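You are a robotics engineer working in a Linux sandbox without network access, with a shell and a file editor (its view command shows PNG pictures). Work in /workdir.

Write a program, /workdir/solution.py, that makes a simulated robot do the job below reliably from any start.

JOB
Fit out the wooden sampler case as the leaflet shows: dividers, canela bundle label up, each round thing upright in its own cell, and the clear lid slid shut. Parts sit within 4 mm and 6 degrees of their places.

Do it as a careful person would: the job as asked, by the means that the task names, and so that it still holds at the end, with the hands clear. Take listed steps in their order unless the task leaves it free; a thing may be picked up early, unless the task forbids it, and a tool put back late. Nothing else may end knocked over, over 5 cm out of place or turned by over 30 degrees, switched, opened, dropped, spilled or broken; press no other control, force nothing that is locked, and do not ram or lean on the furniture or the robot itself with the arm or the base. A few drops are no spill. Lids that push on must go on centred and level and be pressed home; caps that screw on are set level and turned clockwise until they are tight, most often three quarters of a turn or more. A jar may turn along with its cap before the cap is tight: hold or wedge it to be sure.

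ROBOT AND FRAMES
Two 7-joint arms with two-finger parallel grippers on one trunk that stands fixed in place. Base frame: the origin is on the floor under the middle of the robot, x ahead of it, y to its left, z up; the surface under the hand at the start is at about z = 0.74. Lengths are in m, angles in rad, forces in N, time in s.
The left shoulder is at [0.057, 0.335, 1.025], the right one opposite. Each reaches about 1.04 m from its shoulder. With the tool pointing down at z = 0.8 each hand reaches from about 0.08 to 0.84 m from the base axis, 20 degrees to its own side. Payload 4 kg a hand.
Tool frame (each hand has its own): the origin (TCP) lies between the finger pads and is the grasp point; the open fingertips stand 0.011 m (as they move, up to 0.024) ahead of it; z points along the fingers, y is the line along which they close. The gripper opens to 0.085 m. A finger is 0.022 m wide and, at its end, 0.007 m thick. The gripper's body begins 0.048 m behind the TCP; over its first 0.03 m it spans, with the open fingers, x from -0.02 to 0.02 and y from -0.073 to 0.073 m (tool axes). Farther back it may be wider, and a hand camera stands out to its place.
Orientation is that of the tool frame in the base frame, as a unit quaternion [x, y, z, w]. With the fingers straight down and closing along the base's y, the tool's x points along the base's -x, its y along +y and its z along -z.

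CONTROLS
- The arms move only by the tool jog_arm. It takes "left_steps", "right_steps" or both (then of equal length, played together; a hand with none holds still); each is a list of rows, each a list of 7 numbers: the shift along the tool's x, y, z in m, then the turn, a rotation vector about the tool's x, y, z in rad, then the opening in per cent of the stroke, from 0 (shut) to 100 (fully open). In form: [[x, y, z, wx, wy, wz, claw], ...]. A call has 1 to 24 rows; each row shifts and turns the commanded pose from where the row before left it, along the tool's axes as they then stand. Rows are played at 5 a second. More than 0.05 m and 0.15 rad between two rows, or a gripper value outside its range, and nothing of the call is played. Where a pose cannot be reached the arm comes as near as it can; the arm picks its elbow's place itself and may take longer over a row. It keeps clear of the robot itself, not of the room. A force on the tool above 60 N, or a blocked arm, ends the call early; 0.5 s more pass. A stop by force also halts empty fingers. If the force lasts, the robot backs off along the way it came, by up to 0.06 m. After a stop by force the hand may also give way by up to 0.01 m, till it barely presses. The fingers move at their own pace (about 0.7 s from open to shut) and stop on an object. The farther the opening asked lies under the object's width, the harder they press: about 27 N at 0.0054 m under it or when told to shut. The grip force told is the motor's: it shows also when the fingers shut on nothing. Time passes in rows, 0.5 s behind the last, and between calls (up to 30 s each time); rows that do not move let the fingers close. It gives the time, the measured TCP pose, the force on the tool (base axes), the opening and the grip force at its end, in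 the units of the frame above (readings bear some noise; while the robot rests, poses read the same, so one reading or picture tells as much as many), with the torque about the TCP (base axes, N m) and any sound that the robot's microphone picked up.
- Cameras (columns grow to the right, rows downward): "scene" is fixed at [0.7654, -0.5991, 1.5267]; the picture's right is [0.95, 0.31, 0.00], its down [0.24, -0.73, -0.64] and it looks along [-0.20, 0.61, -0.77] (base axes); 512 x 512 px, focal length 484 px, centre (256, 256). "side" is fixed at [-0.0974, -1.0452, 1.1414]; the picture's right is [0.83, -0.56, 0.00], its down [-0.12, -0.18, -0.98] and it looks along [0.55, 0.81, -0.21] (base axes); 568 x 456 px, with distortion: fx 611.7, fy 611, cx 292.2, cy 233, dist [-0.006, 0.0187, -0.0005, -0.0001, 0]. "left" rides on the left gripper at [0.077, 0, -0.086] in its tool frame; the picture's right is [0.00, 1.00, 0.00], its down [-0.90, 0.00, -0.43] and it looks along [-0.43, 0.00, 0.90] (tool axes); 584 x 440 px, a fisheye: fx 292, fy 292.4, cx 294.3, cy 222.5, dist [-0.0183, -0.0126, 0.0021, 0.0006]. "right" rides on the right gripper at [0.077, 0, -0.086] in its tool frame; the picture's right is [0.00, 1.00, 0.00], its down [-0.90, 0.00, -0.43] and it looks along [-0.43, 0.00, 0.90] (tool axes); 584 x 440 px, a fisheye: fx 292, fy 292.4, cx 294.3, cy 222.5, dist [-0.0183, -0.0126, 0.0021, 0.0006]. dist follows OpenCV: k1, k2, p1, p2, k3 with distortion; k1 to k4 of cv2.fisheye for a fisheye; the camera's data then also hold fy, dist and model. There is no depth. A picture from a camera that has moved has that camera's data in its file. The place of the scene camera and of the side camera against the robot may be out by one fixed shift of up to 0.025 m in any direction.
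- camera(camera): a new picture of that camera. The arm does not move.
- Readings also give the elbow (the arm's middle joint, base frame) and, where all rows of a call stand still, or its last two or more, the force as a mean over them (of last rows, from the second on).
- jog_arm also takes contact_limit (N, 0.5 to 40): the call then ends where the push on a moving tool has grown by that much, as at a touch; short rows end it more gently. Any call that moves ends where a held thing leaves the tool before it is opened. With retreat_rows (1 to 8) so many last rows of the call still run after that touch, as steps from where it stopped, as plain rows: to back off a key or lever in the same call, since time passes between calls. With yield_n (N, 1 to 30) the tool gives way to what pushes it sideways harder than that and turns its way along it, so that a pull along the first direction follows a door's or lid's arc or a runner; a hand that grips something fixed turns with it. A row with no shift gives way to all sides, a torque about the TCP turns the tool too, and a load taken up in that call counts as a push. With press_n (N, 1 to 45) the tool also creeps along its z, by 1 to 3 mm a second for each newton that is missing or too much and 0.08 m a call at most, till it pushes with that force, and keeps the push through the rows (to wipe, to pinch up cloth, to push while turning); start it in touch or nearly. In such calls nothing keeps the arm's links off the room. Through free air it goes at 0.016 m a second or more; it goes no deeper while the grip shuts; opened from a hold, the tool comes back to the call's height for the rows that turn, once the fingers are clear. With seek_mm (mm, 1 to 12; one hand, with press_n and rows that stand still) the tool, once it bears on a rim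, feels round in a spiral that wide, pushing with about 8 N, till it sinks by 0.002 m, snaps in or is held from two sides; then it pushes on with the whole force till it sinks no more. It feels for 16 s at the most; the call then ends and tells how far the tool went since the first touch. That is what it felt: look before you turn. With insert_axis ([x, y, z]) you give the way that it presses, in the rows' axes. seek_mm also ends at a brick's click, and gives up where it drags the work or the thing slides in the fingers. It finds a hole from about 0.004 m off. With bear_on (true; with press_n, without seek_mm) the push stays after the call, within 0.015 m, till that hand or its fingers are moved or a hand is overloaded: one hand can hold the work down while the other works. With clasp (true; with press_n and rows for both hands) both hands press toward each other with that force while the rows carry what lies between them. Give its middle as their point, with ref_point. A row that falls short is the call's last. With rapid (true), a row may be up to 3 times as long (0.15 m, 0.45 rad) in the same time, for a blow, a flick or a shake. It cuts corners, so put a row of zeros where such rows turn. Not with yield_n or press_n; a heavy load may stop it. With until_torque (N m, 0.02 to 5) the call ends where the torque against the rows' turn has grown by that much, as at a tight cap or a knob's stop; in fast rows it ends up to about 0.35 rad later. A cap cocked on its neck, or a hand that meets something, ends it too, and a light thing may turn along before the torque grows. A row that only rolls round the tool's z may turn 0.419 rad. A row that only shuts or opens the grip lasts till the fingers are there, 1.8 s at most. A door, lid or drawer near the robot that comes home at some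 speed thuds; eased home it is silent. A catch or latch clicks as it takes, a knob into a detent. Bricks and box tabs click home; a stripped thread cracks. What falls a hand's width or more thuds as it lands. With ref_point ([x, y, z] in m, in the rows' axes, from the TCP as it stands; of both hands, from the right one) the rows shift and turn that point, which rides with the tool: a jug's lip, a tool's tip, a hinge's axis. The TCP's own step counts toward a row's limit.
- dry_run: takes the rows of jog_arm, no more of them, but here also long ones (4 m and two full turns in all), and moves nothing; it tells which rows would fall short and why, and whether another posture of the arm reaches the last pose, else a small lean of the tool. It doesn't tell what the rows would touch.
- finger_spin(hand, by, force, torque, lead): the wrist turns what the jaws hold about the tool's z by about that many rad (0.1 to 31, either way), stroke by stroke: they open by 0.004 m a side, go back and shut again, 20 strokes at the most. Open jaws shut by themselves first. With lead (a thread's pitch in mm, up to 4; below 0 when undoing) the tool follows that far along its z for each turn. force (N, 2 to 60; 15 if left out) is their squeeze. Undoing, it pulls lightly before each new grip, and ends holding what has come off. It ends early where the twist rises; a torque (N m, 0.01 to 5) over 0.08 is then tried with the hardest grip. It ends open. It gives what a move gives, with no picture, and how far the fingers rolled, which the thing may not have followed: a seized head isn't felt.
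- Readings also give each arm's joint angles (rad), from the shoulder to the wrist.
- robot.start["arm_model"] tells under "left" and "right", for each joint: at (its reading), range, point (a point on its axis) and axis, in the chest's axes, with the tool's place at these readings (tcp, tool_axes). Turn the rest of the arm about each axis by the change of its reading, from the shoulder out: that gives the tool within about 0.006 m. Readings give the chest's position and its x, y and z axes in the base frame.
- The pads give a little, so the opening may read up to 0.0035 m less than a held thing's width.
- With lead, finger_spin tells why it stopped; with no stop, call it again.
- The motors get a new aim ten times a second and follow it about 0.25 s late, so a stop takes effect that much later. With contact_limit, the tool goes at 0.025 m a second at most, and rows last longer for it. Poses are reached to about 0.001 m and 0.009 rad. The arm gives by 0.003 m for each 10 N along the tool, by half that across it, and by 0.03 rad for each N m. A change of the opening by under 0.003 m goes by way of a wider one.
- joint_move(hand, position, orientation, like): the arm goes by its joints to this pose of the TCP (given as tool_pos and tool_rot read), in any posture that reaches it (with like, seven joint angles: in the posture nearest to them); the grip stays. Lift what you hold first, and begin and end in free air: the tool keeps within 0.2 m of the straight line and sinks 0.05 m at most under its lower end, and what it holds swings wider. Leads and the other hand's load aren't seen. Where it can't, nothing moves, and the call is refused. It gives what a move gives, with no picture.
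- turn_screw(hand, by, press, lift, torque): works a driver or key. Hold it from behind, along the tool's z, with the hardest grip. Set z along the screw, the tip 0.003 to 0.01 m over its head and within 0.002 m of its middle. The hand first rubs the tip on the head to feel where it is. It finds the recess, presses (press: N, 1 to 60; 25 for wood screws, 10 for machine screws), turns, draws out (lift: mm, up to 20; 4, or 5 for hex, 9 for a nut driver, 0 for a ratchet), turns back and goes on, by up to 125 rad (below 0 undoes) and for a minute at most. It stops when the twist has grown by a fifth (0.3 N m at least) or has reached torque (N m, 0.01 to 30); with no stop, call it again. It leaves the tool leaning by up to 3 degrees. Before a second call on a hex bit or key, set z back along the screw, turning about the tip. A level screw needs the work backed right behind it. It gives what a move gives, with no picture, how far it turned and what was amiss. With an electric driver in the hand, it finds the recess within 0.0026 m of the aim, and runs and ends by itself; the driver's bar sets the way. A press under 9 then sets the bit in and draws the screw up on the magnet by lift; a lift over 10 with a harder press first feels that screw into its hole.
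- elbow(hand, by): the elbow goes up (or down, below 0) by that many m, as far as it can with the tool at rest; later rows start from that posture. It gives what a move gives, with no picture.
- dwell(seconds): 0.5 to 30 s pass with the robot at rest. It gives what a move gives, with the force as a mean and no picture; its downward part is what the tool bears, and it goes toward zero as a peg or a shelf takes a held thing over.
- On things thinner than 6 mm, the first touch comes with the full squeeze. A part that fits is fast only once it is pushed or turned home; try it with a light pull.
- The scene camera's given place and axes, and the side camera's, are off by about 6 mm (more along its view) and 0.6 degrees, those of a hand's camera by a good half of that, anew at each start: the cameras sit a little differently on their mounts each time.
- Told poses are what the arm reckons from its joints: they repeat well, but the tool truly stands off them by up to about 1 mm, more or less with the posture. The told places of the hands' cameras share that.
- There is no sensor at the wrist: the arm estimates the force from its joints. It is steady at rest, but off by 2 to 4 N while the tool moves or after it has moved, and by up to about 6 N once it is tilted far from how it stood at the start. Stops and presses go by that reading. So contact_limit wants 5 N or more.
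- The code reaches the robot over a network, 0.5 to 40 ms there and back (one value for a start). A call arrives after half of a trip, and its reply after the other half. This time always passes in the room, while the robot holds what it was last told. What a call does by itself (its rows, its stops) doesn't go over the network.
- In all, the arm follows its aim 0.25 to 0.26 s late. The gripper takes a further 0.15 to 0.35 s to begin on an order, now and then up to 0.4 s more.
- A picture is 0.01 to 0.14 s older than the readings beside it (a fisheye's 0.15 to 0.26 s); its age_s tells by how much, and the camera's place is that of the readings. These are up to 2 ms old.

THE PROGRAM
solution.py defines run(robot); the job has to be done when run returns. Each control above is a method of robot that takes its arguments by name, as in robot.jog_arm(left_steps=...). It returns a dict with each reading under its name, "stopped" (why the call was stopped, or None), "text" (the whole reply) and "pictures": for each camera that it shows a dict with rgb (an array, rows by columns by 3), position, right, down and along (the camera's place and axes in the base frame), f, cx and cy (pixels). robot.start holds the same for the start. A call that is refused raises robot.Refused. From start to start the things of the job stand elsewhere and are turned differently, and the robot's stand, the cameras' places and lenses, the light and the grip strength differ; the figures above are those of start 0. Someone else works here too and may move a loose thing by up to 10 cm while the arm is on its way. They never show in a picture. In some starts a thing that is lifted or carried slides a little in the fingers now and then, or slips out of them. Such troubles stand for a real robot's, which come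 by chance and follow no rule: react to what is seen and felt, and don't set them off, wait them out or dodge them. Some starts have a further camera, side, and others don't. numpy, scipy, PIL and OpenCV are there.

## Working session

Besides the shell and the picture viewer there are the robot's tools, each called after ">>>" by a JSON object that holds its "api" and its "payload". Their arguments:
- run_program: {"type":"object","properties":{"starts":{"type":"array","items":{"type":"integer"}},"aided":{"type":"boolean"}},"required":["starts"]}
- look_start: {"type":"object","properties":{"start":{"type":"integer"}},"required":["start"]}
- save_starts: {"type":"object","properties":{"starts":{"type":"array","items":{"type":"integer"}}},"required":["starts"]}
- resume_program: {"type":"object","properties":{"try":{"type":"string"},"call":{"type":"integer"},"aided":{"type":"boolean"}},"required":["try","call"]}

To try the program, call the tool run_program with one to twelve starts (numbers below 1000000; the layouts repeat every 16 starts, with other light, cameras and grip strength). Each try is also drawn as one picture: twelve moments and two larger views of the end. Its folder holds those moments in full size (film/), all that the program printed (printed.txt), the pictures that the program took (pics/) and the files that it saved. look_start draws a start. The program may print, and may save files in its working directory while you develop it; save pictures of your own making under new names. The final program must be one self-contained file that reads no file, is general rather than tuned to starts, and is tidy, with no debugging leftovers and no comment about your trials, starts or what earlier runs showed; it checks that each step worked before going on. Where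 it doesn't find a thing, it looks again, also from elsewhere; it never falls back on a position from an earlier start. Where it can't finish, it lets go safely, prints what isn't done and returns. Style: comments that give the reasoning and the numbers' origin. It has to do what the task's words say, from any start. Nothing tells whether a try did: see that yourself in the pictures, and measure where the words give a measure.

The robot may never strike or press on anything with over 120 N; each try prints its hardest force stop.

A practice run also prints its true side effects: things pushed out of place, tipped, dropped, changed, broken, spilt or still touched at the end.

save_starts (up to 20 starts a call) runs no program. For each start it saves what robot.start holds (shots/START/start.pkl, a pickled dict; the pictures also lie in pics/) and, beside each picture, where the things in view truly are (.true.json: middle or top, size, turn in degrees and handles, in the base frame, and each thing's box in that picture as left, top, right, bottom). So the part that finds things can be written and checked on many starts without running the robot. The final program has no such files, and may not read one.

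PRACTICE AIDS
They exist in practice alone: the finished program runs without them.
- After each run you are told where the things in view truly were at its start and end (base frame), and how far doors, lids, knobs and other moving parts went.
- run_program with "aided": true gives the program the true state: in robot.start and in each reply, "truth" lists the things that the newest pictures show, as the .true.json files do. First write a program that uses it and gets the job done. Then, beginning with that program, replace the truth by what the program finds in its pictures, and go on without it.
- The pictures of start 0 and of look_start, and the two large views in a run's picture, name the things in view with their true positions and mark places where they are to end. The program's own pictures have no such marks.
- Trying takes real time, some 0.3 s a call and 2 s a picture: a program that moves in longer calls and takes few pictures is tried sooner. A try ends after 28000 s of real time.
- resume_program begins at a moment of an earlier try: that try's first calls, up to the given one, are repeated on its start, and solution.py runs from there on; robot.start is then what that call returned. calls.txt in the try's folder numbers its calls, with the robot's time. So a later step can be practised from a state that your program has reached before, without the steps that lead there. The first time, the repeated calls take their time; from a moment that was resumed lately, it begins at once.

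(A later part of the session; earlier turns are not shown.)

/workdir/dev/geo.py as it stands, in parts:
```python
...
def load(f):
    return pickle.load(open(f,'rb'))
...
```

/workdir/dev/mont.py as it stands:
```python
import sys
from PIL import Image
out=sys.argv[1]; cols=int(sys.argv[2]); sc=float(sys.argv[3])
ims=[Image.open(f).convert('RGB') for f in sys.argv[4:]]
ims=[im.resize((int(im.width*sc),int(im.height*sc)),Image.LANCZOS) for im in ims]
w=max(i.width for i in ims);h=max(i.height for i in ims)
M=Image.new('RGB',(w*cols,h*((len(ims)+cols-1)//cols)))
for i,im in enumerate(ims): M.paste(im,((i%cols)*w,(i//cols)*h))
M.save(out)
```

```bash
cd /workdir; cat solution.py | tail -60; cat dev/fit1.py; cat shots/0/pics/000_right.true.json; cat shots/0/pics/000_right.json
```

```text
    return rotz(az) @ np.diag([1., -1., -1.]) @ rotv([0,-tilt,0])
def wrap(a): return (a+np.pi)%(2*np.pi)-np.pi
class Arm:
    def __init__(s, robot, h):
        s.r=robot; s.h=h; s.last=robot.start; s.cp,s.cR=s.pose(); s.claw=100; s.ch=Chain(robot.start,h)
    def pose(s):
        return np.array(s.last[s.h+'_tool_pos']), Rot.from_quat(s.last[s.h+'_tool_rot']).as_matrix()
    def q(s): return np.array(s.last[s.h+'_joint angles'])
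    def err(s):
        p,R=s.pose(); return np.round((p-s.cp)*1e3,1), np.round(Rot.from_matrix(R@s.cR.T).as_rotvec()*1e3,0)
    def go(s,p=None,az=None,tilt=0,claw=None,step=0.035,still=0,**kw):
        p0,R0=s.cp,s.cR
        az0=np.arctan2(R0[0,1],-R0[1,1]); t0=np.arcsin(-R0[2,0])
        p=p0 if p is None else np.array(p,float); az=az0 if az is None else az
        if claw is not None: s.claw=claw
        best=None
        for d in sorted([wrap(az-az0),wrap(az-az0)-2*np.pi*np.sign(wrap(az-az0))],key=abs):
            n=int(max(1,np.ceil(np.linalg.norm(p-p0)/step),np.ceil(np.hypot(d,tilt-t0)/0.13)))
            poses=[(p0+(p-p0)*u,tool(az0+d*u,t0+(tilt-t0)*u)) for u in np.linspace(0,1,n+1)[1:]]
            q=s.q(); ok=True
            for pp,RR in poses:
                q,e=s.ch.ik(pp,RR,q); ok&=bool(e<1e-3 and (q<s.ch.hi).all() and (q>s.ch.lo).all())
            if ok: best=poses; break
        if best is None: print('NO WAY',s.h,p,az,q); return
        rows=[]
        for pp,RR in best:
            rows.append([float(v) for v in [*(s.cR.T@(pp-s.cp)),*Rot.from_matrix(s.cR.T@RR).as_rotvec(),s.claw]]); s.cp,s.cR=pp,RR
        rows+=[[0,0,0,0,0,0,s.claw]]*still
        for k in range(0,len(rows),24):
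            s.last=s.r.jog_arm(**{s.h+'_steps':rows[k:k+24]},**kw)
            if s.last['stopped']:
                print('STOP',s.last['stopped']); s.cp,s.cR=s.pose(); break
        return s.last
    def reset(s):
        q=s.q()
        for v in np.linspace(q[2],0,12):
            q[2]=v; q,e=s.ch.ik(s.cp,s.cR,q,free=[0,1,3,4,5,6])
        s.last=s.r.joint_move(hand=s.h,position=list(s.cp),orientation=list(Rot.from_matrix(s.cR).as_quat()),like=list(q)); print('like',q,e); s.show('reset')
    def show(s,tag=''):
        print(tag,s.h,'t',s.last['t'],'pos',s.pose()[0],'err',*s.err(),'F',s.last[s.h+'_ft_force'],'open',s.last[s.h+'_opening'],s.last[s.h+'_grip_force'],'q',s.last[s.h+'_joint angles'])
def snap(robot,cam,name,arms=()):
    r=robot.camera(camera=cam); pic=r['pictures'][cam]
    pickle.dump((pic,{k:v for k,v in r.items() if k!='pictures'},[(a.pose(),a.last[a.h+'_opening']) for a in arms]),open(f'{name}.pkl','wb'))
    return r
def truth(r,name):
    return [t for t in r.get('truth',[]) if t['name'].startswith(name)]
def run(robot):
    A=Arm(robot,'right'); L=Arm(robot,'left'); pi=np.pi
    A.go([0.50,-0.22,1.05]); A.go([0.56,-0.2,1.05],pi/2); A.reset(); A.go(still=2); snap(robot,'right','s0',[A])
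    L.go([0.48,0.26,1.05]); L.go([0.56,0.3,1.05],-pi/2); L.reset(); L.go(still=2); snap(robot,'left','s1',[L])
    L.go([0.42,0.34,0.98],-pi/4)
    A.go([0.56,0.0,1.05],0,still=2); r=snap(robot,'right','s2',[A])
    t=truth(r,'wooden')[0]; c=np.array(t['centre']); c[2]=0.74
    n=0
    for a in (A,L):
        for psi,z in ((-1.5,0.17),(0,0.13),(1.5,0.13)):
            sh=a.ch.pt[1]; az=np.arctan2(*(c-sh)[1::-1])+psi
            p=c+[0,0,z]-rotz(az)@[0.04,0,0]; d=(p-sh)[:2]; k=min(1,0.69/np.linalg.norm(d)); p[:2]=sh[:2]+d*k
            a.go(p,az,still=3); snap(robot,a.h,f'k{n}',[a]); n+=1
        if a is A: A.go([0.42,-0.33,0.98],0)
import sys; sys.path.insert(0,'/workdir/dev')
from geo import *
D='/workdir/runs/003_start3/'
cams=[Cam(load(D+'c%02d.pkl'%i)[0]) for i in range(20)]
# silhouette edges only, chroma
def edges(g):
    W,Dp,H,Hf=g
    E=[((-W,Dp,H),(W,Dp,H)),((W,Dp,H),(W,-Dp,H)),((W-.008,-Dp,Hf),(-W+.008,-Dp,Hf)),((-W,-Dp,H),(-W,Dp,H)),
       ((-W,Dp,0),(W,Dp,0)),((W,Dp,0),(W,-Dp,0)),((W,-Dp,0),(-W,-Dp,0)),((-W,-Dp,0),(-W,Dp,0))]
    N=[(0,1),(1,0),(0,-1),(-1,0)]*2
    t=np.linspace(0.05,0.95,30)[:,None]
    P=np.concatenate([np.array(a)*(1-t)+np.array(b)*t for a,b in E])
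    N=np.repeat(np.array([n+(0,) for n in N],float),30,0)
    T=np.concatenate([np.tile(np.subtract(b,a),(30,1)) for a,b in E])
    return P,N,T
x=np.r_[np.zeros(7),0.559,0.012,np.radians(-94),0.521,-0.009,np.radians(-96),0.102,0.084,0.056,0.048,0]
def world(x,i,P):
    q=x[7:10] if i<10 else x[10:13]
    return P@rotz(q[2]).T+[q[0],q[1],0.74]
for it,rng in enumerate([10,6,4,3,2]):
    obs=[]
    P,N,T=edges(x[13:17])
    for i,c in enumerate(cams):
        c.set(x[:7]); q=x[7:10] if i<10 else x[10:13]
        eye=(c.p-[q[0],q[1],0.74])@rotz(q[2])
        facing=((eye-P)*N).sum(1)
        ok=np.where(P[:,2]>0.01,facing<-0.003,facing>0.003)
        uv=c.proj(world(x,i,P)); t=c.proj(world(x,i,P+T*1e-3))-uv; t/=np.linalg.norm(t,axis=1)[:,None]
        n=np.c_[t[:,1],-t[:,0]]; o=c.proj(world(x,i,P+N*1e-3))-uv; n*=np.sign((n*o).sum(1))[:,None]
        f=c.rgb.astype(float); F=f[...,1]-f[...,0]*0.0
        s=np.arange(-rng-3,rng+3.01,0.25); S=uv[:,None]+s[None,:,None]*n[:,None]
        prof=np.stack([map_coordinates(f[...,k],[S[...,1],S[...,0]],order=1) for k in range(3)],-1)
        ch=(prof[...,1]-prof[...,0])
        lum=prof[...,1]
        g=ch[:,8:]-ch[:,:-8]; ss=s[4:-4]
        k=g[:,8:-8].argmax(1)+8; a=np.arange(len(k))
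        # centroid of the gradient
        w=np.clip(g-0.3*g[a,k][:,None],0,None)*(np.abs(ss[None]-ss[k][:,None])<2.1)
        off=(w*ss).sum(1)/(w.sum(1)+1e-9)
        ok&=(g[a,k]>25)&(prof.max(2).min(1)>50)&(np.linalg.norm(uv-c.c,axis=1)<290)&(uv[:,1]>8)&(uv[:,1]<430)
        obs.append((np.where(ok)[0],(uv+off[:,None]*n)[ok],n[ok]))
    def res(x,split=False):
        P,_,_=edges(x[13:17]); r=[]
        for i,c in enumerate(cams):
            c.set(x[:7]); idx,m,n=obs[i]
            r.append(((c.proj(world(x,i,P[idx]))-m)*n).sum(1)+x[17])
        if split: return r
        return np.concatenate(r+[[(x[15]-0.056)*1e5]])
    sol=least_squares(res,x,loss='soft_l1',f_scale=0.4,x_scale=1e-3); x=sol.x
    print(it,np.round(x[:3]*1e3,2),np.round(np.degrees(x[3:6]),3),round(x[6],4),np.round(x[7:13],4),np.round(x[13:17]*1e3,2),x[17],np.median(np.abs(sol.fun)))
for i,r in enumerate(res(x,True)): print(i,len(r),np.round(np.median(np.abs(r)),2) if len(r) else None,end='; ')
np.save('/tmp/x1.npy',x)
{"time_s": 0.0, "things": [{"name": "wooden sampler case", "centre": [0.62, 0.006, 0.768], "size": [0.204, 0.168, 0.056], "yaw": 24.0, "tilt": 0, "foot_top_z": [0.74, 0.796], "box": [274, 175, 415, 330]}, {"name": "plain long divider", "centre": [0.706, 0.334, 0.76], "size": [0.185, 0.004, 0.024], "yaw": -83.0, "tilt": 0, "foot_top_z": [0.748, 0.772], "box": [457, 273, 528, 299]}, {"name": "slotted long divider", "centre": [0.67, 0.33, 0.76], "size": [0.185, 0.004, 0.024], "yaw": -83.0, "tilt": 0, "foot_top_z": [0.748, 0.772], "box": [461, 260, 532, 285]}, {"name": "short divider", "centre": [0.634, 0.326, 0.76], "size": [0.109, 0.004, 0.024], "yaw": -83.0, "tilt": 0, "foot_top_z": [0.748, 0.772], "box": [480, 249, 526, 266]}, {"name": "short divider", "centre": [0.598, 0.322, 0.76], "size":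 [0.109, 0.004, 0.024], "yaw": -83.0, "tilt": 0, "foot_top_z": [0.748, 0.772], "box": [484, 234, 530, 250]}, {"name": "copal resin tin", "centre": [0.511, 0.448, 0.756], "size": [0.038, 0.038, 0.033], "yaw": 83.0, "tilt": 0, "foot_top_z": [0.74, 0.773], "box": [545, 188, 565, 212]}, {"name": "mirra resin tin", "centre": [0.421, 0.231, 0.756], "size": [0.038, 0.038, 0.033], "yaw": -120.0, "tilt": 0, "foot_top_z": [0.74, 0.773], "box": [477, 128, 509, 159]}, {"name": "rosa resin tin", "centre": [0.437, 0.092, 0.756], "size": [0.038, 0.038, 0.033], "yaw": -15.0, "tilt": 0, "foot_top_z": [0.74, 0.773], "box": [402, 127, 436, 160]}, {"name": "champa cone tub", "centre": [0.539, 0.172, 0.758], "size": [0.036, 0.036, 0.037], "yaw": -95.0, "tilt": 0, "foot_top_z": [0.74, 0.777], "box": [440, 196, 468, 226]}, {"name": "clay cone burner", "centre": [0.484, 0.339, 0.755], "size": [0.04, 0.04, 0.03], "yaw": 93.0, "tilt": 0, "foot_top_z": [0.74, 0.77], "box": [516, 170, 540, 197]}, {"name": "pino cone tub", "centre": [0.776, 0.377, 0.758], "size": [0.036, 0.036, 0.037], "yaw": 115.0, "tilt": 0, "foot_top_z": [0.74, 0.777], "box": [486, 295, 508, 322]}, {"name": "canela bar bundle", "centre": [0.761, -0.205, 0.757], "size": [0.029, 0.175, 0.034], "yaw": -86.0, "tilt": 0, "foot_top_z": [0.74, 0.774], "box": [211, 276, 248, 353]}, {"name": "clear sliding lid", "centre": [0.531, -0.276, 0.749], "size": [0.192, 0.158, 0.018], "yaw": 123.0, "tilt": 0, "foot_top_z": [0.74, 0.758], "box": [112, 122, 250, 263]}, {"name": "divider holder", "centre": [0.652, 0.328, 0.748], "size": [0.08, 0.14, 0.017], "yaw": -83.0, "tilt": 0, "foot_top_z": [0.74, 0.757], "box": [476, 227, 522, 288]}]}{"position": [0.3758, -0.0849, 1.1502], "right": [-0.0028, 1.0, -0.0001], "down": [0.9021, 0.0026, 0.4315], "along":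 [0.4315, 0.0012, -0.9021], "f": 292.0, "cx": 294.3, "cy": 222.5, "fy": 292.4, "dist": [-0.0183, -0.0126, 0.0021, 0.0006], "model": "fisheye", "age_s": 0.214}
```

```bash
cd /workdir; python3 dev/mont.py /tmp/m.png 3 1.0 runs/006_start17/pics/0{06,13,17,19,22,24,28,31,33}_*.png; ls src; cat runs/006_start17/printed.txt | head -50
```

```text
like [ 0.252  0.506  0.     1.171 -0.     1.465  1.319] 4.705886379463564e-07
reset right t 7.3 pos [ 0.56 -0.2   1.05] err [0.4 0.1 0. ] [ 1.  4. -1.] F [-2.4, -2.0, -0.5] open 0.0851 0.1 q [0.239, 0.511, -0.019, 1.162, 0.007, 1.471, 1.312]
NO WAY left [0.48 0.26 1.05] -3.1395926562564536 [ 0.69   0.327  0.738  1.524 -0.222  1.376 -3.079]
like [ 0.057  0.466  0.     1.236 -0.     1.44   1.513] 0.00013461661351377163
reset left t 18.4 pos [0.56  0.3   1.051] err [ 0.1 -0.3  0.6] [-1. -1. -1.] F [-0.4, -0.7, 2.1] open 0.0851 0.1 q [0.051, 0.466, -0.012, 1.234, 0.003, 1.44, 1.511]
```

View /tmp/m.png

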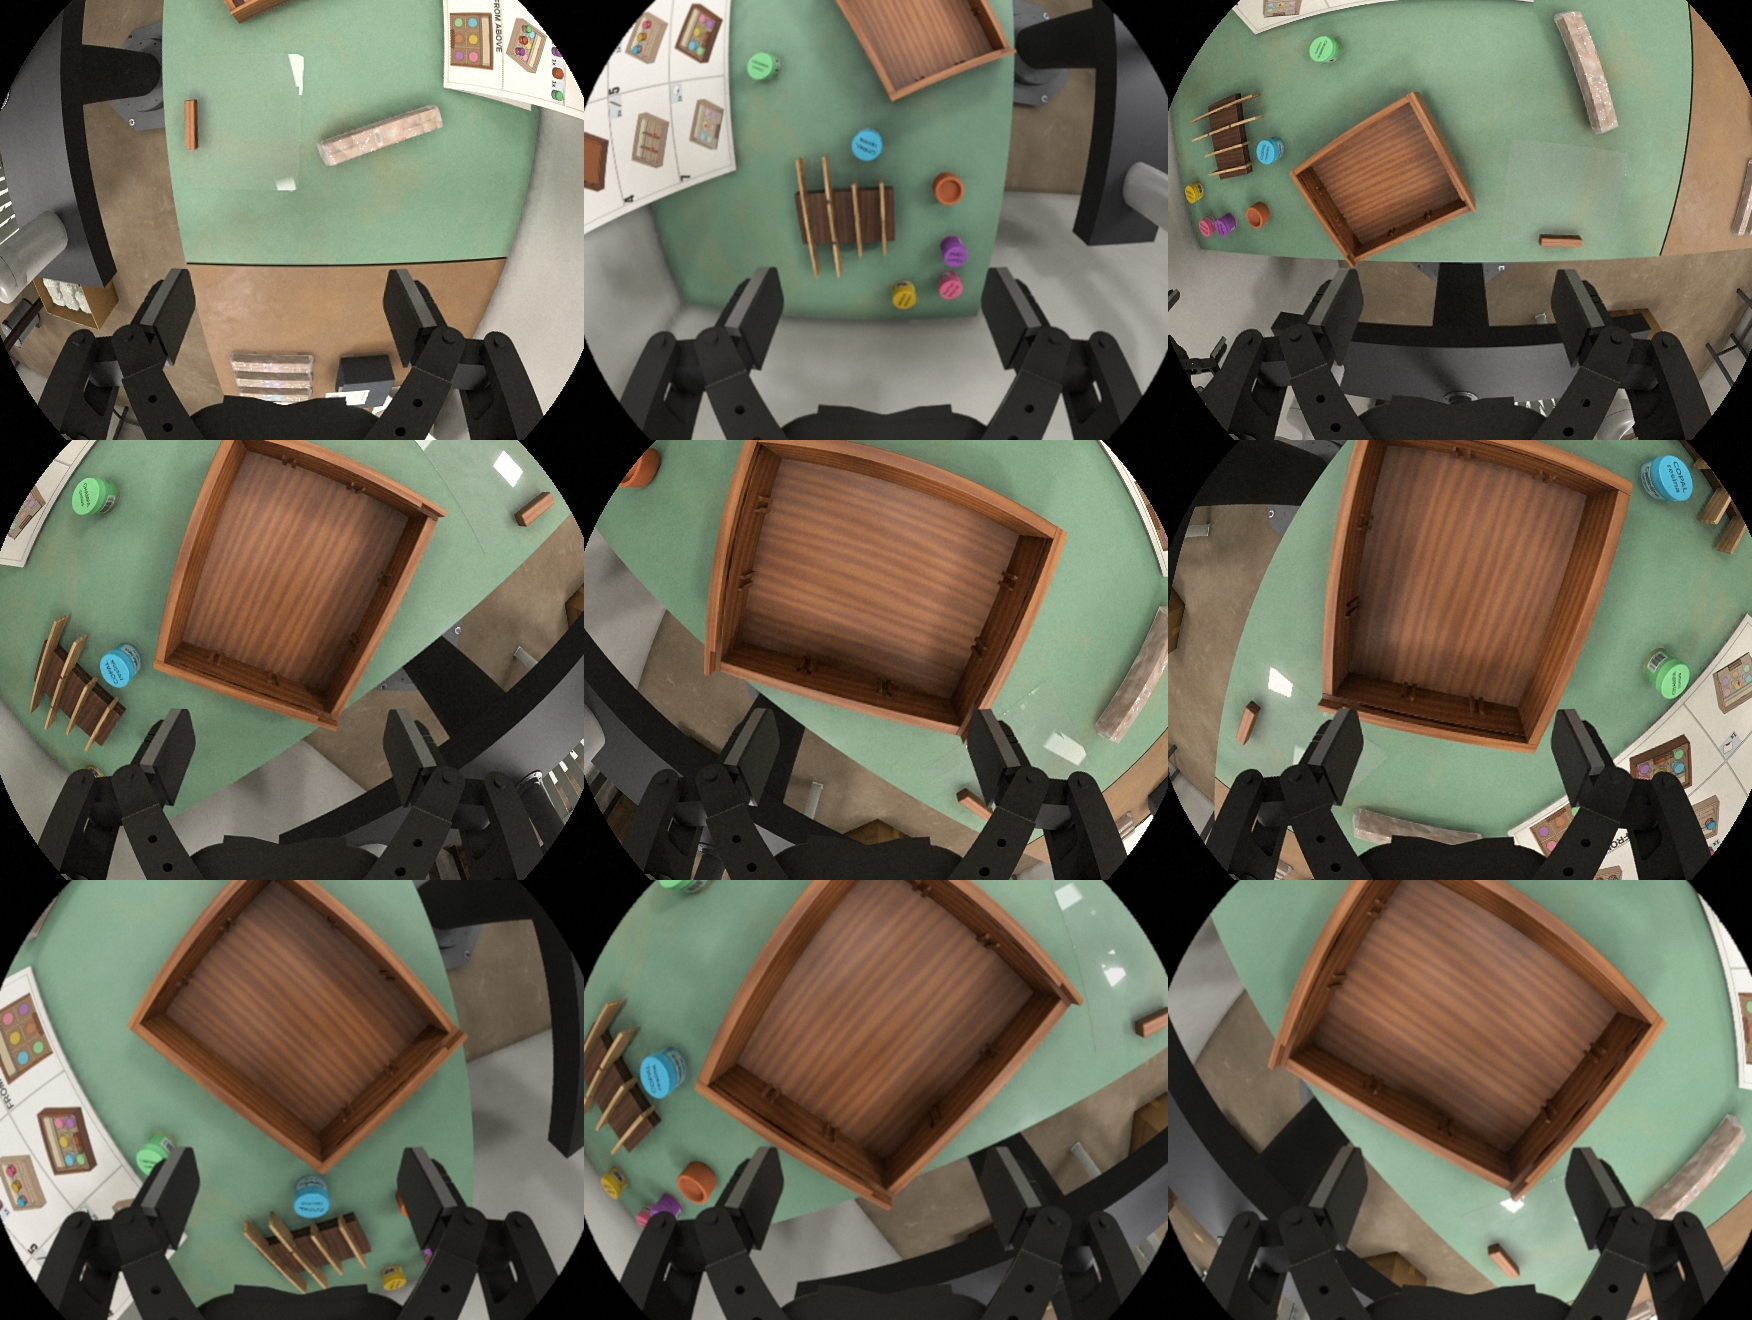

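View /workdir/start0/pics/000_scene.png

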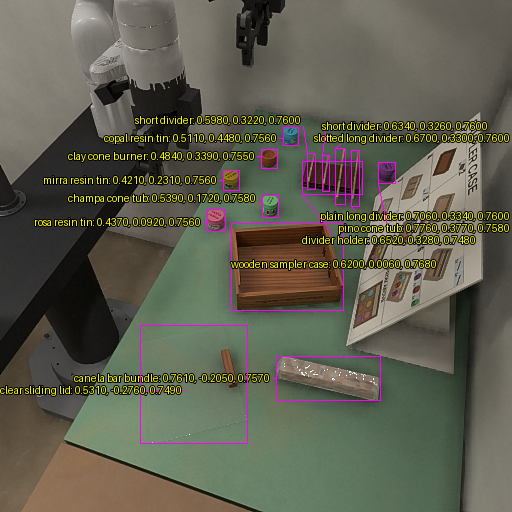

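```bash
cd /workdir; mkdir -p src; cat > src/a_geometry.py <<'EOF'
import itertools

import cv2
import numpy as np
from scipy.optimize import least_squares, linear_sum_assignment

MM = 1e-3
DEG = np.pi / 180
TABLE = 0.74                # height of the work surface, from the task
UP = np.array([0., 0., 1.])


# ---------------------------------------------------------------- poses (4 x 4 matrices)

def pose(position=(0, 0, 0), turn=(0, 0, 0)):
    T = np.eye(4)
    T[:3, :3] = cv2.Rodrigues(np.array(turn, float))[0]
    T[:3, 3] = position
    return T


def flat(x, y, yaw=0.0, z=TABLE):
    return pose((x, y, z), (0, 0, yaw))


def nudge(twist):
    return pose(twist[:3], twist[3:])


def inv(T):
    out = np.eye(4)
    out[:3, :3] = T[:3, :3].T
    out[:3, 3] = -T[:3, 3] @ T[:3, :3]
    return out


def apply(T, points):
    return np.asarray(points) @ T[:3, :3].T + T[:3, 3]


def turn_of(R):
    """Rotation vector of a rotation matrix; exact also for the tiniest turns."""
    sine = np.array([R[2, 1] - R[1, 2], R[0, 2] - R[2, 0], R[1, 0] - R[0, 1]]) / 2
    if np.trace(R[:3, :3]) > 2.9999:
        return sine
    return cv2.Rodrigues(np.ascontiguousarray(R[:3, :3]))[0].ravel()


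def twist_of(T):
    return np.r_[T[:3, 3], turn_of(T)]


def yaw_of(T):
    return np.arctan2(T[1, 0], T[0, 0])


def wrap(angle, period=2 * np.pi):
    return (angle + period / 2) % period - period / 2


def unit(v):
    return v / np.maximum(np.linalg.norm(v, axis=-1, keepdims=True), 1e-12)


def lifted(T, height):
    return pose(height * UP) @ T


# ---------------------------------------------------------------- shapes

def box(x0, x1, y0, y1, z0, z1):
    (x0, x1), (y0, y1) = sorted((x0, x1)), sorted((y0, y1))
    return [(x0, y0), (x1, y0), (x1, y1), (x0, y1)], z0, z1


def drum(radius, z0, z1, sides=28):
    angles = np.arange(sides) * 2 * np.pi / sides
    return np.c_[np.cos(angles), np.sin(angles)] * radius / np.cos(np.pi / sides), z0, z1


class Shape:
    """A union of convex prisms (outline, from, to; in mm) drawn out along the third of `axes`.

    One description serves three ends: clearance, lines of sight and the edges a camera sees.
    """

    def __init__(self, prisms, bevel=0.0, step=4, axes=np.eye(3)):
        self.bevel = bevel * MM
        self.planes = []
        edges, skin = [], []
        for outline, z0, z1 in prisms:
            corners = np.array(outline, float)
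            ahead = np.roll(corners, -1, 0)
            if np.sum(corners[:, 0] * ahead[:, 1] - corners[:, 1] * ahead[:, 0]) < 0:
                corners = corners[::-1]
            corners = np.c_[corners, np.zeros(len(corners))]
            sides = np.roll(corners, -1, 0) - corners
            normals = unit(np.cross(sides, UP))
            self.planes.append((np.r_[normals, [UP, -UP]] @ axes,
                                np.r_[np.sum(normals * corners, 1), z1, -z0] * MM))
            for i, (corner, side) in enumerate(zip(corners, sides)):
                lines = [(corner + z1 * UP, side, UP), (corner + z0 * UP, side, -UP)]
                if normals[i] @ normals[i - 1] < 0.7:
                    lines.append((corner + z0 * UP, (z1 - z0) * UP, normals[i - 1]))
                for origin, run, other in lines:
                    count = int(np.ceil(np.linalg.norm(run) / step))
                    edges += [(origin + run * (k + 0.5) / count, normals[i], other) for k in range(count)]
                    skin += [origin + run * k / count for k in range(count)]
        points, first, second = np.array(edges).transpose(1, 0, 2) @ axes
        points = points * MM
        # An edge counts only where both of its faces lie open, not where two prisms meet.
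        real = np.ones(len(points), bool)
        for a, b in ((first, second), (second, first)):
            for along in (-1, 1):
                real &= self.distance(points + 0.1 * MM * (a + along * b)) > 0
        self.edges = points[real], first[real], second[real]
        self.skin = np.array(skin) @ axes * MM
        self.middle = (self.skin.min(0) + self.skin.max(0)) / 2
        self.radius = np.linalg.norm(self.skin - self.middle, axis=1).max()

    def distance(self, points):
        """Distance from the surface (below 0 inside); near corners it errs on the safe side."""
        return np.min([(points @ A.T - b).max(-1) for A, b in self.planes], 0)

    def blocks(self, eye, points, grow=0.0):
        """Whether the shape, grown by so much, stands between the eye and each point."""
        rays = points - eye
        blocked = np.zeros(len(points), bool)
        for A, b in self.planes:
            rate = rays @ A.T
            rate[np.abs(rate) < 1e-12] = 1e-12
            t = (b + grow - A @ eye) / rate
            enter = np.where(rate < 0, t, 0).max(1)
            leave = np.where(rate > 0, t, 1).min(1)
            blocked |= enter < leave
        return blocked
EOF
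cat > src/b_camera.py <<'EOF'


# ---------------------------------------------------------------- pictures

# The hand camera in the tool frame, from the task: its axes are right, down and along.
CAMERA = np.eye(4)
CAMERA[:3] = np.c_[(0, 1, 0), (-0.9021, 0, -0.4315), (-0.4315, 0, 0.9021), (0.077, 0, -0.086)]
MAT_HUE = np.array([-0.19, -0.19])      # log(R/G) and log(B/G) of the green mat in white light


class View:
    """One fisheye picture of a hand camera, with the way from the base frame into it."""

    def __init__(self, picture, mount=np.zeros(6)):
        u, _, vt = np.linalg.svd(np.c_[picture['right'], picture['down'], picture['along']])
        self.told = pose(picture['position'])
        self.told[:3, :3] = u @ vt
        self.tool = self.told @ inv(CAMERA)
        self.focal = np.array([picture['f'], picture['fy']])
        self.centre = np.array([picture['cx'], picture['cy']])
        self.dist = picture['dist']
        self.rgb = np.asarray(picture['rgb'], np.float32)
        self.set_mount(mount)
        # Colours are taken against the mat in the same picture, which cancels cast and exposure.
        log = np.log(cv2.GaussianBlur(self.rgb, (0, 0), 0.7) + 4)
        tint = np.dstack([log[..., 0] - log[..., 1], log[..., 2] - log[..., 1], log[..., 1]])
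        some = tint[::3, ::3].reshape(-1, 3)
        some = some[some[:, 2] > np.log(45)]
        mat = np.r_[MAT_HUE, np.log(150)]
        for reach in (0.16, 0.12, 0.08):
            near = some[np.linalg.norm(some[:, :2] - mat[:2], axis=1) < reach]
            if len(near) > 50:
                mat = np.median(near, 0)
        self.tint = (tint - mat).astype(np.float32)
        self.gain = 150 / np.exp(mat[2])

    def set_mount(self, mount):
        self.pose = self.told @ nudge(mount)
        self.eye = self.pose[:3, 3]

    def bend(self, angle):
        k, square = self.dist, angle * angle
        return 1 + square * (k[0] + square * (k[1] + square * (k[2] + square * k[3])))

    def project(self, points):
        local = (points - self.eye) @ self.pose[:3, :3]
        side = np.maximum(np.hypot(local[..., 0], local[..., 1]), 1e-9)
        angle = np.minimum(np.arctan2(side, local[..., 2]), 1.5)
        return local[..., :2] * (angle * self.bend(angle) / side)[..., None] * self.focal + self.centre

    def on_plane(self, pixels, z):
        q = (pixels - self.centre) / self.focal
        angle = bent = np.maximum(np.linalg.norm(q, axis=-1, keepdims=True), 1e-9)
        for _ in range(6):
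            angle = bent / self.bend(angle)
        rays = np.concatenate([q * np.sin(angle) / bent, np.cos(angle)], -1) @ self.pose[:3, :3].T
        return self.eye + rays * (z - self.eye[2]) / np.minimum(rays[..., 2:], -1e-3)

    def holds(self, pixels, border=4):
        """Whether pixels lie in the picture and inside the lens's image circle."""
        size = np.array(self.rgb.shape[1::-1])
        return (np.all((pixels > border) & (pixels < size - 1 - border), -1)
                & (np.linalg.norm(pixels - self.centre, axis=-1) < size[0] / 2 - border))

    def likeness(self, colour):
        """Per pixel 0..1 for a colour given as (tint, spread)."""
        tint, spread = np.float32(colour)
        return np.exp(-0.5 * np.sum(((self.tint - tint) / spread) ** 2, -1))


def sample(image, pixels):
    pixels = pixels.astype(np.float32)
    return cv2.remap(image, pixels[..., 0], pixels[..., 1], cv2.INTER_LINEAR, borderMode=cv2.BORDER_REPLICATE)


def hidden(eye, points, solids, grow):
    """Whether any of the (shape, pose) solids covers each point."""
    out = np.zeros(len(points), bool)
    for shape, T in solids:
        back = inv(T)
        out |= shape.blocks(apply(back, eye), apply(back, points), grow)
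    return out


class Outline:
    """The edges that a shape at a pose shows in a view, and what the picture holds across each."""

    PITCH = 0.5     # px between the samples of a profile

    def __init__(self, view, shape, T, covers=(), reach=4, likeness=None):
        self.view = view
        eye = apply(inv(T), view.eye)
        points, first, second = shape.edges
        sight = unit(eye - points)
        facing = np.c_[np.sum(sight * first, 1), np.sum(sight * second, 1)]
        along = unit(np.cross(first, second))
        across = unit(np.cross(along, sight))
        across *= np.sign(np.sum(across * (first + second), 1))[:, None]
        rim = facing.min(1) < 0
        # A rounded edge shows its outline where the line of sight grazes it, a crease at its middle.
        shown = points + shape.bevel * (np.where(rim[:, None], across, unit(first + second)) - first - second)
        pixels = view.project(apply(T, shown))
        keep = (facing.max(1) > 0.08) & view.holds(pixels)
        keep[keep] = ~shape.blocks(eye, points[keep] + 0.2 * MM * (first + second)[keep])
        keep[keep] = ~hidden(view.eye, apply(T, points[keep]) + 2 * MM * unit(view.eye - apply(T, points[keep])), covers, 1 * MM)
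        self.points, self.pixels, across = shown[keep], pixels[keep], across[keep]
        self.count = len(self.points)
        self.facing = facing[keep]
        self.normals = np.zeros((0, 2))
        self.offsets = np.arange(-reach, reach + 0.1, self.PITCH)
        self.strength = self.response = np.zeros((0, len(self.offsets)))
        self.outer = np.zeros(0, bool)
        if not self.count:
            return
        tangents = unit(view.project(apply(T, self.points + along[keep] * MM)) - self.pixels)
        self.normals = tangents[:, ::-1] * (1, -1)
        outward = view.project(apply(T, self.points + across * MM)) - self.pixels
        self.normals *= np.sign(np.sum(self.normals * outward, 1))[:, None]
        beyond = self.points + across * 1.5 * MM
        self.outer = rim[keep] & ~shape.blocks(eye, eye + 3 * (beyond - eye))

        steps = np.arange(-reach - 2, reach + 2.1, self.PITCH)
        line = self.pixels[:, None] + steps[:, None] * self.normals[:, None]

        def profile(image):
            return np.mean([sample(image, line + k * tangents[:, None]) for k in (-2, -1, 0, 1, 2)], 0)

        colours = profile(view.rgb) * view.gain
        self.strength = np.linalg.norm(colours[:, 6:-2] - colours[:, 2:-6], axis=2)
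        self.response = self.strength / (self.strength + 25)
        if likeness is not None:
            like = profile(likeness)
            fall = np.clip(like[:, :-8] - like[:, 8:], 0, 1)
            self.response[self.outer] *= 0.3 + 2 * fall[self.outer]

    def shift(self, T):
        """How far (px) each edge point moves across its edge when the shape stands at T."""
        return np.sum((self.view.project(apply(T, self.points)) - self.pixels) * self.normals, 1)

    def rates(self, T, twists):
        return np.array([self.shift(T @ nudge(t * 1e-2)) for t in twists]).T / 1e-2

    def found(self, within):
        """Offset (px) and weight of the picture's edge next to each expected one."""
        s = self.strength
        peak = (s[:, 1:-1] >= s[:, :-2]) & (s[:, 1:-1] > s[:, 2:])
        merit = peak * self.response[:, 1:-1] * np.exp(-0.5 * (self.offsets[1:-1] / within) ** 2)
        rows, k = np.arange(self.count), merit.argmax(1) + 1
        before, at, after = s[rows, k - 1], s[rows, k], s[rows, k + 1]
        fine = 0.5 * (before - after) / np.minimum(before - 2 * at + after, -1e-6)
        offset = self.offsets[k] + self.PITCH * np.clip(fine, -0.5, 0.5)
        weight = np.clip((at - 6) / 25, 0, 1) * (merit.max(1) > 0.02)
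        return offset, weight
EOF
cat > dev/t_cal.py <<'EOF'
import sys,pickle,glob
exec(open('/workdir/src/a_geometry.py').read()+open('/workdir/src/b_camera.py').read())
np.set_printoptions(precision=3,suppress=True,linewidth=160)
def case(bev=1.0):
    P=[box(-102,102,-84,84,0,6),box(-102,102,76,84,0,56),box(-102,102,-84,-76,0,46)]
    for s in (-1,1):
        P+=[box(s*94,s*102,-84,84,0,46),box(s*98,s*102,-84,84,0,56),box(s*94,s*102,-64,84,50,56)]
    return Shape(P,bev)
WOOD=((0.6,-0.23,-0.5),(0.22,0.25,1.0))
def draw(v,o,off=None,scale=2):
    im=cv2.resize(np.clip(255*(v.rgb[...,::-1]/255)**0.7,0,255).astype(np.uint8),None,fx=scale,fy=scale,interpolation=cv2.INTER_CUBIC)
    for p,ou in zip(o.pixels,o.outer): cv2.circle(im,tuple(np.int32(((p+.5)*scale-.5)*16)),12,(255,0,0) if ou else (255,255,0),-1,cv2.LINE_AA,4)
    return im
if __name__=='__main__':
    D=sys.argv[1]; names=sys.argv[2].split(',')
    recs=[pickle.load(open(f'{D}/{n}.pkl','rb')) for n in names]
    t=[t for t in recs[-1][1]['truth'] if t['name'].startswith('wooden')][0]; print(t['centre'],t['yaw'])
    V=[View(r[0]) for r in recs]
    S=case(float(sys.argv[3])); x=np.r_[np.zeros(6),t['centre'][:2],t['yaw']*DEG]
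    for it,w in enumerate((8,5,3,2,1.5,1.2,1)):
        obs=[]
        for v in V:
            v.set_mount(x[:6]); o=Outline(v,S,flat(*x[6:9]),reach=int(2*w)+2,likeness=v.likeness(WOOD)); off,wt=o.found(w)
            if it<2: wt=wt*o.outer
            obs.append((o,off,wt))
        def res(x):
            r=[]
            for o,off,wt in obs:
                o.view.set_mount(x[:6]); r.append((o.shift(flat(*x[6:9]))-off)*wt)
            return np.concatenate(r+[x[:3]/3e-3,x[3:6]/5e-3])
        sol=least_squares(res,x,loss='cauchy',f_scale=w/2,x_scale=1e-3); x=sol.x
    print(x[:3]*1e3,x[3:6]/DEG,x[6:8]*1e3,x[8]/DEG)
    for o,off,wt in obs:
        g=wt>.5; print(o.count,g.sum(),'outer med',np.median(off[g&o.outer]).round(2),'mad',np.median(abs(off[g&o.outer])).round(2),'inner',np.median(off[g&~o.outer]).round(2),np.median(abs(off[g&~o.outer])).round(2))
    cv2.imwrite('/tmp/m.png',draw(V[-1],obs[-1][0],scale=3)[:1100])
EOF
for s in 17 22 24; do python3 dev/t_cal.py runs/006_start$s s2,k0,k1,k2 1; python3 dev/t_cal.py runs/006_start$s k3,k4,k5 1; done;  python3 dev/t_cal.py runs/006_start17 s2,k0,k2,k1 1 >/dev/null
```

```text
[0.519, 0.108, 0.768] -64.0
[ 0.414 -0.162 -1.765] [-0.248  0.372  0.588] [518.865 107.366] -64.12204263373532
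741 683 outer med 0.12 mad 0.23 inner 0.46 0.59
535 508 outer med 0.39 mad 0.41 inner 0.64 0.79
566 515 outer med 0.84 mad 0.84 inner 0.64 0.7
482 440 outer med 0.45 mad 0.46 inner 0.53 0.64
[0.519, 0.108, 0.768] -64.0
[-0.177  2.863  5.339] [ 0.134 -0.526 -0.008] [517.625 108.304] -63.74732312368531
545 497 outer med 0.11 mad 0.23 inner 1.23 1.36
496 440 outer med 0.29 mad 0.32 inner 0.98 1.15
521 458 outer med 0.29 mad 0.36 inner 0.83 1.13
[0.72, -0.024, 0.768] -94.0
[ 0.098 -1.613 -2.923] [-0.341 -0.102 -0.081] [719.781 -23.519] -94.00041457168406
388 387 outer med 0.14 mad 0.17 inner -0.07 0.56
541 525 outer med 0.35 mad 0.37 inner 0.83 0.86
538 484 outer med 0.69 mad 0.86 inner 0.37 0.47
514 485 outer med 0.49 mad 0.49 inner 0.42 0.84
[0.72, -0.024, 0.768] -94.0
[ 0.803  0.095 -4.299] [ 0.166 -0.443  0.583] [720.93  -23.527] -94.56346553335585
565 511 outer med 0.14 mad 0.19 inner 0.94 1.09
499 465 outer med 0.2 mad 0.27 inner 0.7 0.93
511 447 outer med 0.4 mad 0.42 inner 0.68 0.73
[0.661, 0.054, 0.768] -14.0
[ 1.261  2.979 -5.579] [-0.019 -0.596  0.937] [660.217  54.139] -14.910722531467627
458 457 outer med 0.1 mad 0.15 inner 0.45 0.63
554 540 outer med 0.44 mad 0.46 inner 0.62 0.85
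522 482 outer med 0.62 mad 0.76 inner 0.45 0.62
519 497 outer med 0.29 mad 0.34 inner 0.88 1.1
[0.661, 0.054, 0.768] -14.0
[-0.439  0.239 -1.979] [-0.202  0.366  0.022] [661.77   54.949] -13.67791407003753
602 544 outer med 0.38 mad 0.38 inner 1.04 1.34
482 438 outer med 0.43 mad 0.45 inner 1.14 1.18
570 514 outer med 0.22 mad 0.27 inner 0.75 1.03
```

View /tmp/m.png

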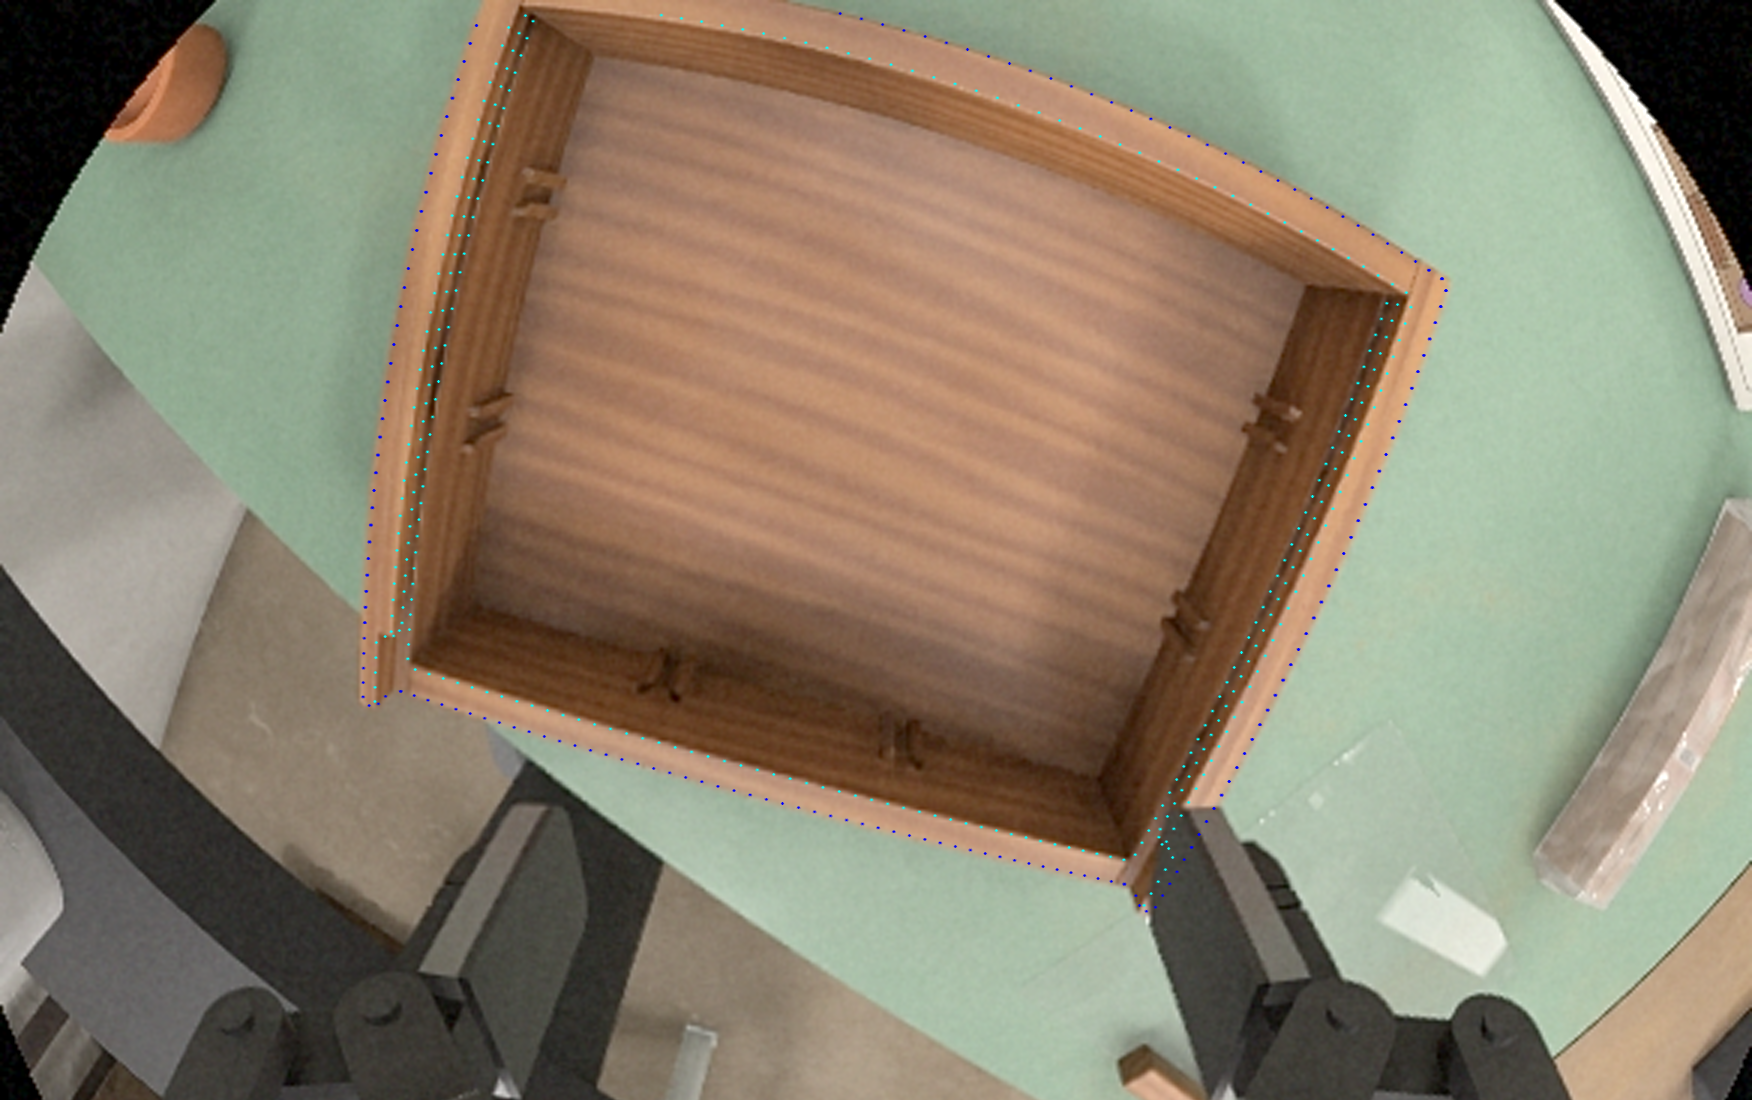

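```bash
cd /workdir; python3 - <<'EOF'
import json,glob
print(set(tuple(t['foot_top_z']) for f in glob.glob('shots/*/pics/000_scene.true.json') for t in json.load(open(f))['things'] if t['name'].startswith('wooden')))
import pickle
for s in range(0,16,3):
    st=pickle.load(open(f'shots/{s}/start.pkl','rb')); print(s,st['chest position'],st['chest axes'],st['left_opening'],[ (st['pictures'][h]['f'],st['pictures'][h]['cx'],st['pictures'][h]['rgb'].shape,st['pictures'][h]['dist']) for h in ('left',)])
import sys; sys.path.insert(0,'dev')
from t_cal import *
for s in range(0,16,5):
    st=pickle.load(open(f'shots/{s}/start.pkl','rb'))
    from scipy.spatial.transform import Rotation as Rot
    for h in ('left','right'):
        v=View(st['pictures'][h]); T=pose(st[h+'_tool_pos'],Rot.from_quat(st[h+'_tool_rot']).as_rotvec()); print(twist_of(inv(T)@v.tool)*1e3)
r=pickle.load(open('runs/006_start17/k1.pkl','rb')); v=View(r[0]); T=np.eye(4); T[:3,3],T[:3,:3]=r[2][0][0]; print(inv(T)@v.told)
im=np.clip(255*(v.rgb[...,::-1]/255)**0.5,0,255).astype(np.uint8)
cv2.imwrite('/tmp/m.png',cv2.resize(im[250:440,20:300],None,fx=5,fy=5,interpolation=cv2.INTER_CUBIC))
r=pickle.load(open('runs/006_start17/k2.pkl','rb')); v=View(r[0]);im=np.clip(255*(v.rgb[...,::-1]/255)**0.5,0,255).astype(np.uint8)
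cv2.imwrite('/tmp/m.png',cv2.resize(im[250:440,20:300],None,fx=5,fy=5,interpolation=cv2.INTER_CUBIC))
EOF
```

```text
{(0.74, 0.796)}
0 [-0.0001, 0.0002, 1.0249] [[1.0, 0.0004, 0.0], [-0.0004, 1.0, 0.0], [0.0, 0.0, 1.0]] 0.0851 [(292.0, 294.3, (440, 584, 3), array([-0.0183, -0.0126,  0.0021,  0.0006]))]
3 [-0.0, -0.0001, 1.0249] [[1.0, 0.0004, 0.0], [-0.0004, 1.0, 0.0], [0.0, 0.0, 1.0]] 0.0853 [(292.0, 294.3, (440, 584, 3), array([-0.0183, -0.0126,  0.0021,  0.0006]))]
6 [0.0, -0.0, 1.0247] [[1.0, 0.0004, 0.0], [-0.0004, 1.0, 0.0], [0.0, 0.0, 1.0]] 0.0852 [(292.0, 294.3, (440, 584, 3), array([-0.0183, -0.0126,  0.0021,  0.0006]))]
9 [-0.0, 0.0, 1.0249] [[1.0, 0.0, 0.0], [0.0, 1.0, 0.0], [0.0, 0.0, 1.0]] 0.0851 [(292.0, 294.3, (440, 584, 3), array([-0.0183, -0.0126,  0.0021,  0.0006]))]
12 [-0.0, -0.0, 1.0248] [[1.0, 0.0, 0.0], [0.0, 1.0, 0.0], [0.0, 0.0, 1.0]] 0.0851 [(292.0, 294.3, (440, 584, 3), array([-0.0183, -0.0126,  0.0021,  0.0006]))]
15 [0.0001, -0.0, 1.0248] [[1.0, 0.0, 0.0], [0.0, 1.0, 0.0], [0.0, 0.0, 1.0]] 0.0853 [(292.0, 294.3, (440, 584, 3), array([-0.0183, -0.0126,  0.0021,  0.0006]))]
[-0.36  -0.31   0.133  1.275  0.448 -0.608]
[-0.799  0.31  -0.101  0.07   0.    -0.832]
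[-0.561 -0.39  -0.167  0.375  0.447 -0.549]
[-0.305  0.868  0.185  0.621  1.118  0.412]
[ 0.579 -0.172  0.167  0.003  2.894 -0.595]
[ 0.013 -0.956  0.088  1.596  2.459 -1.056]
[-0.003 -1.065 -0.015  2.099  1.118 -0.208]
[-1.022  0.195  0.168  2.117  0.894 -0.073]
[[-0.002 -0.903 -0.431  0.077]
 [ 1.    -0.001 -0.002  0.001]
 [ 0.002 -0.431  0.903 -0.086]
 [ 0.     0.     0.     1.   ]]
```

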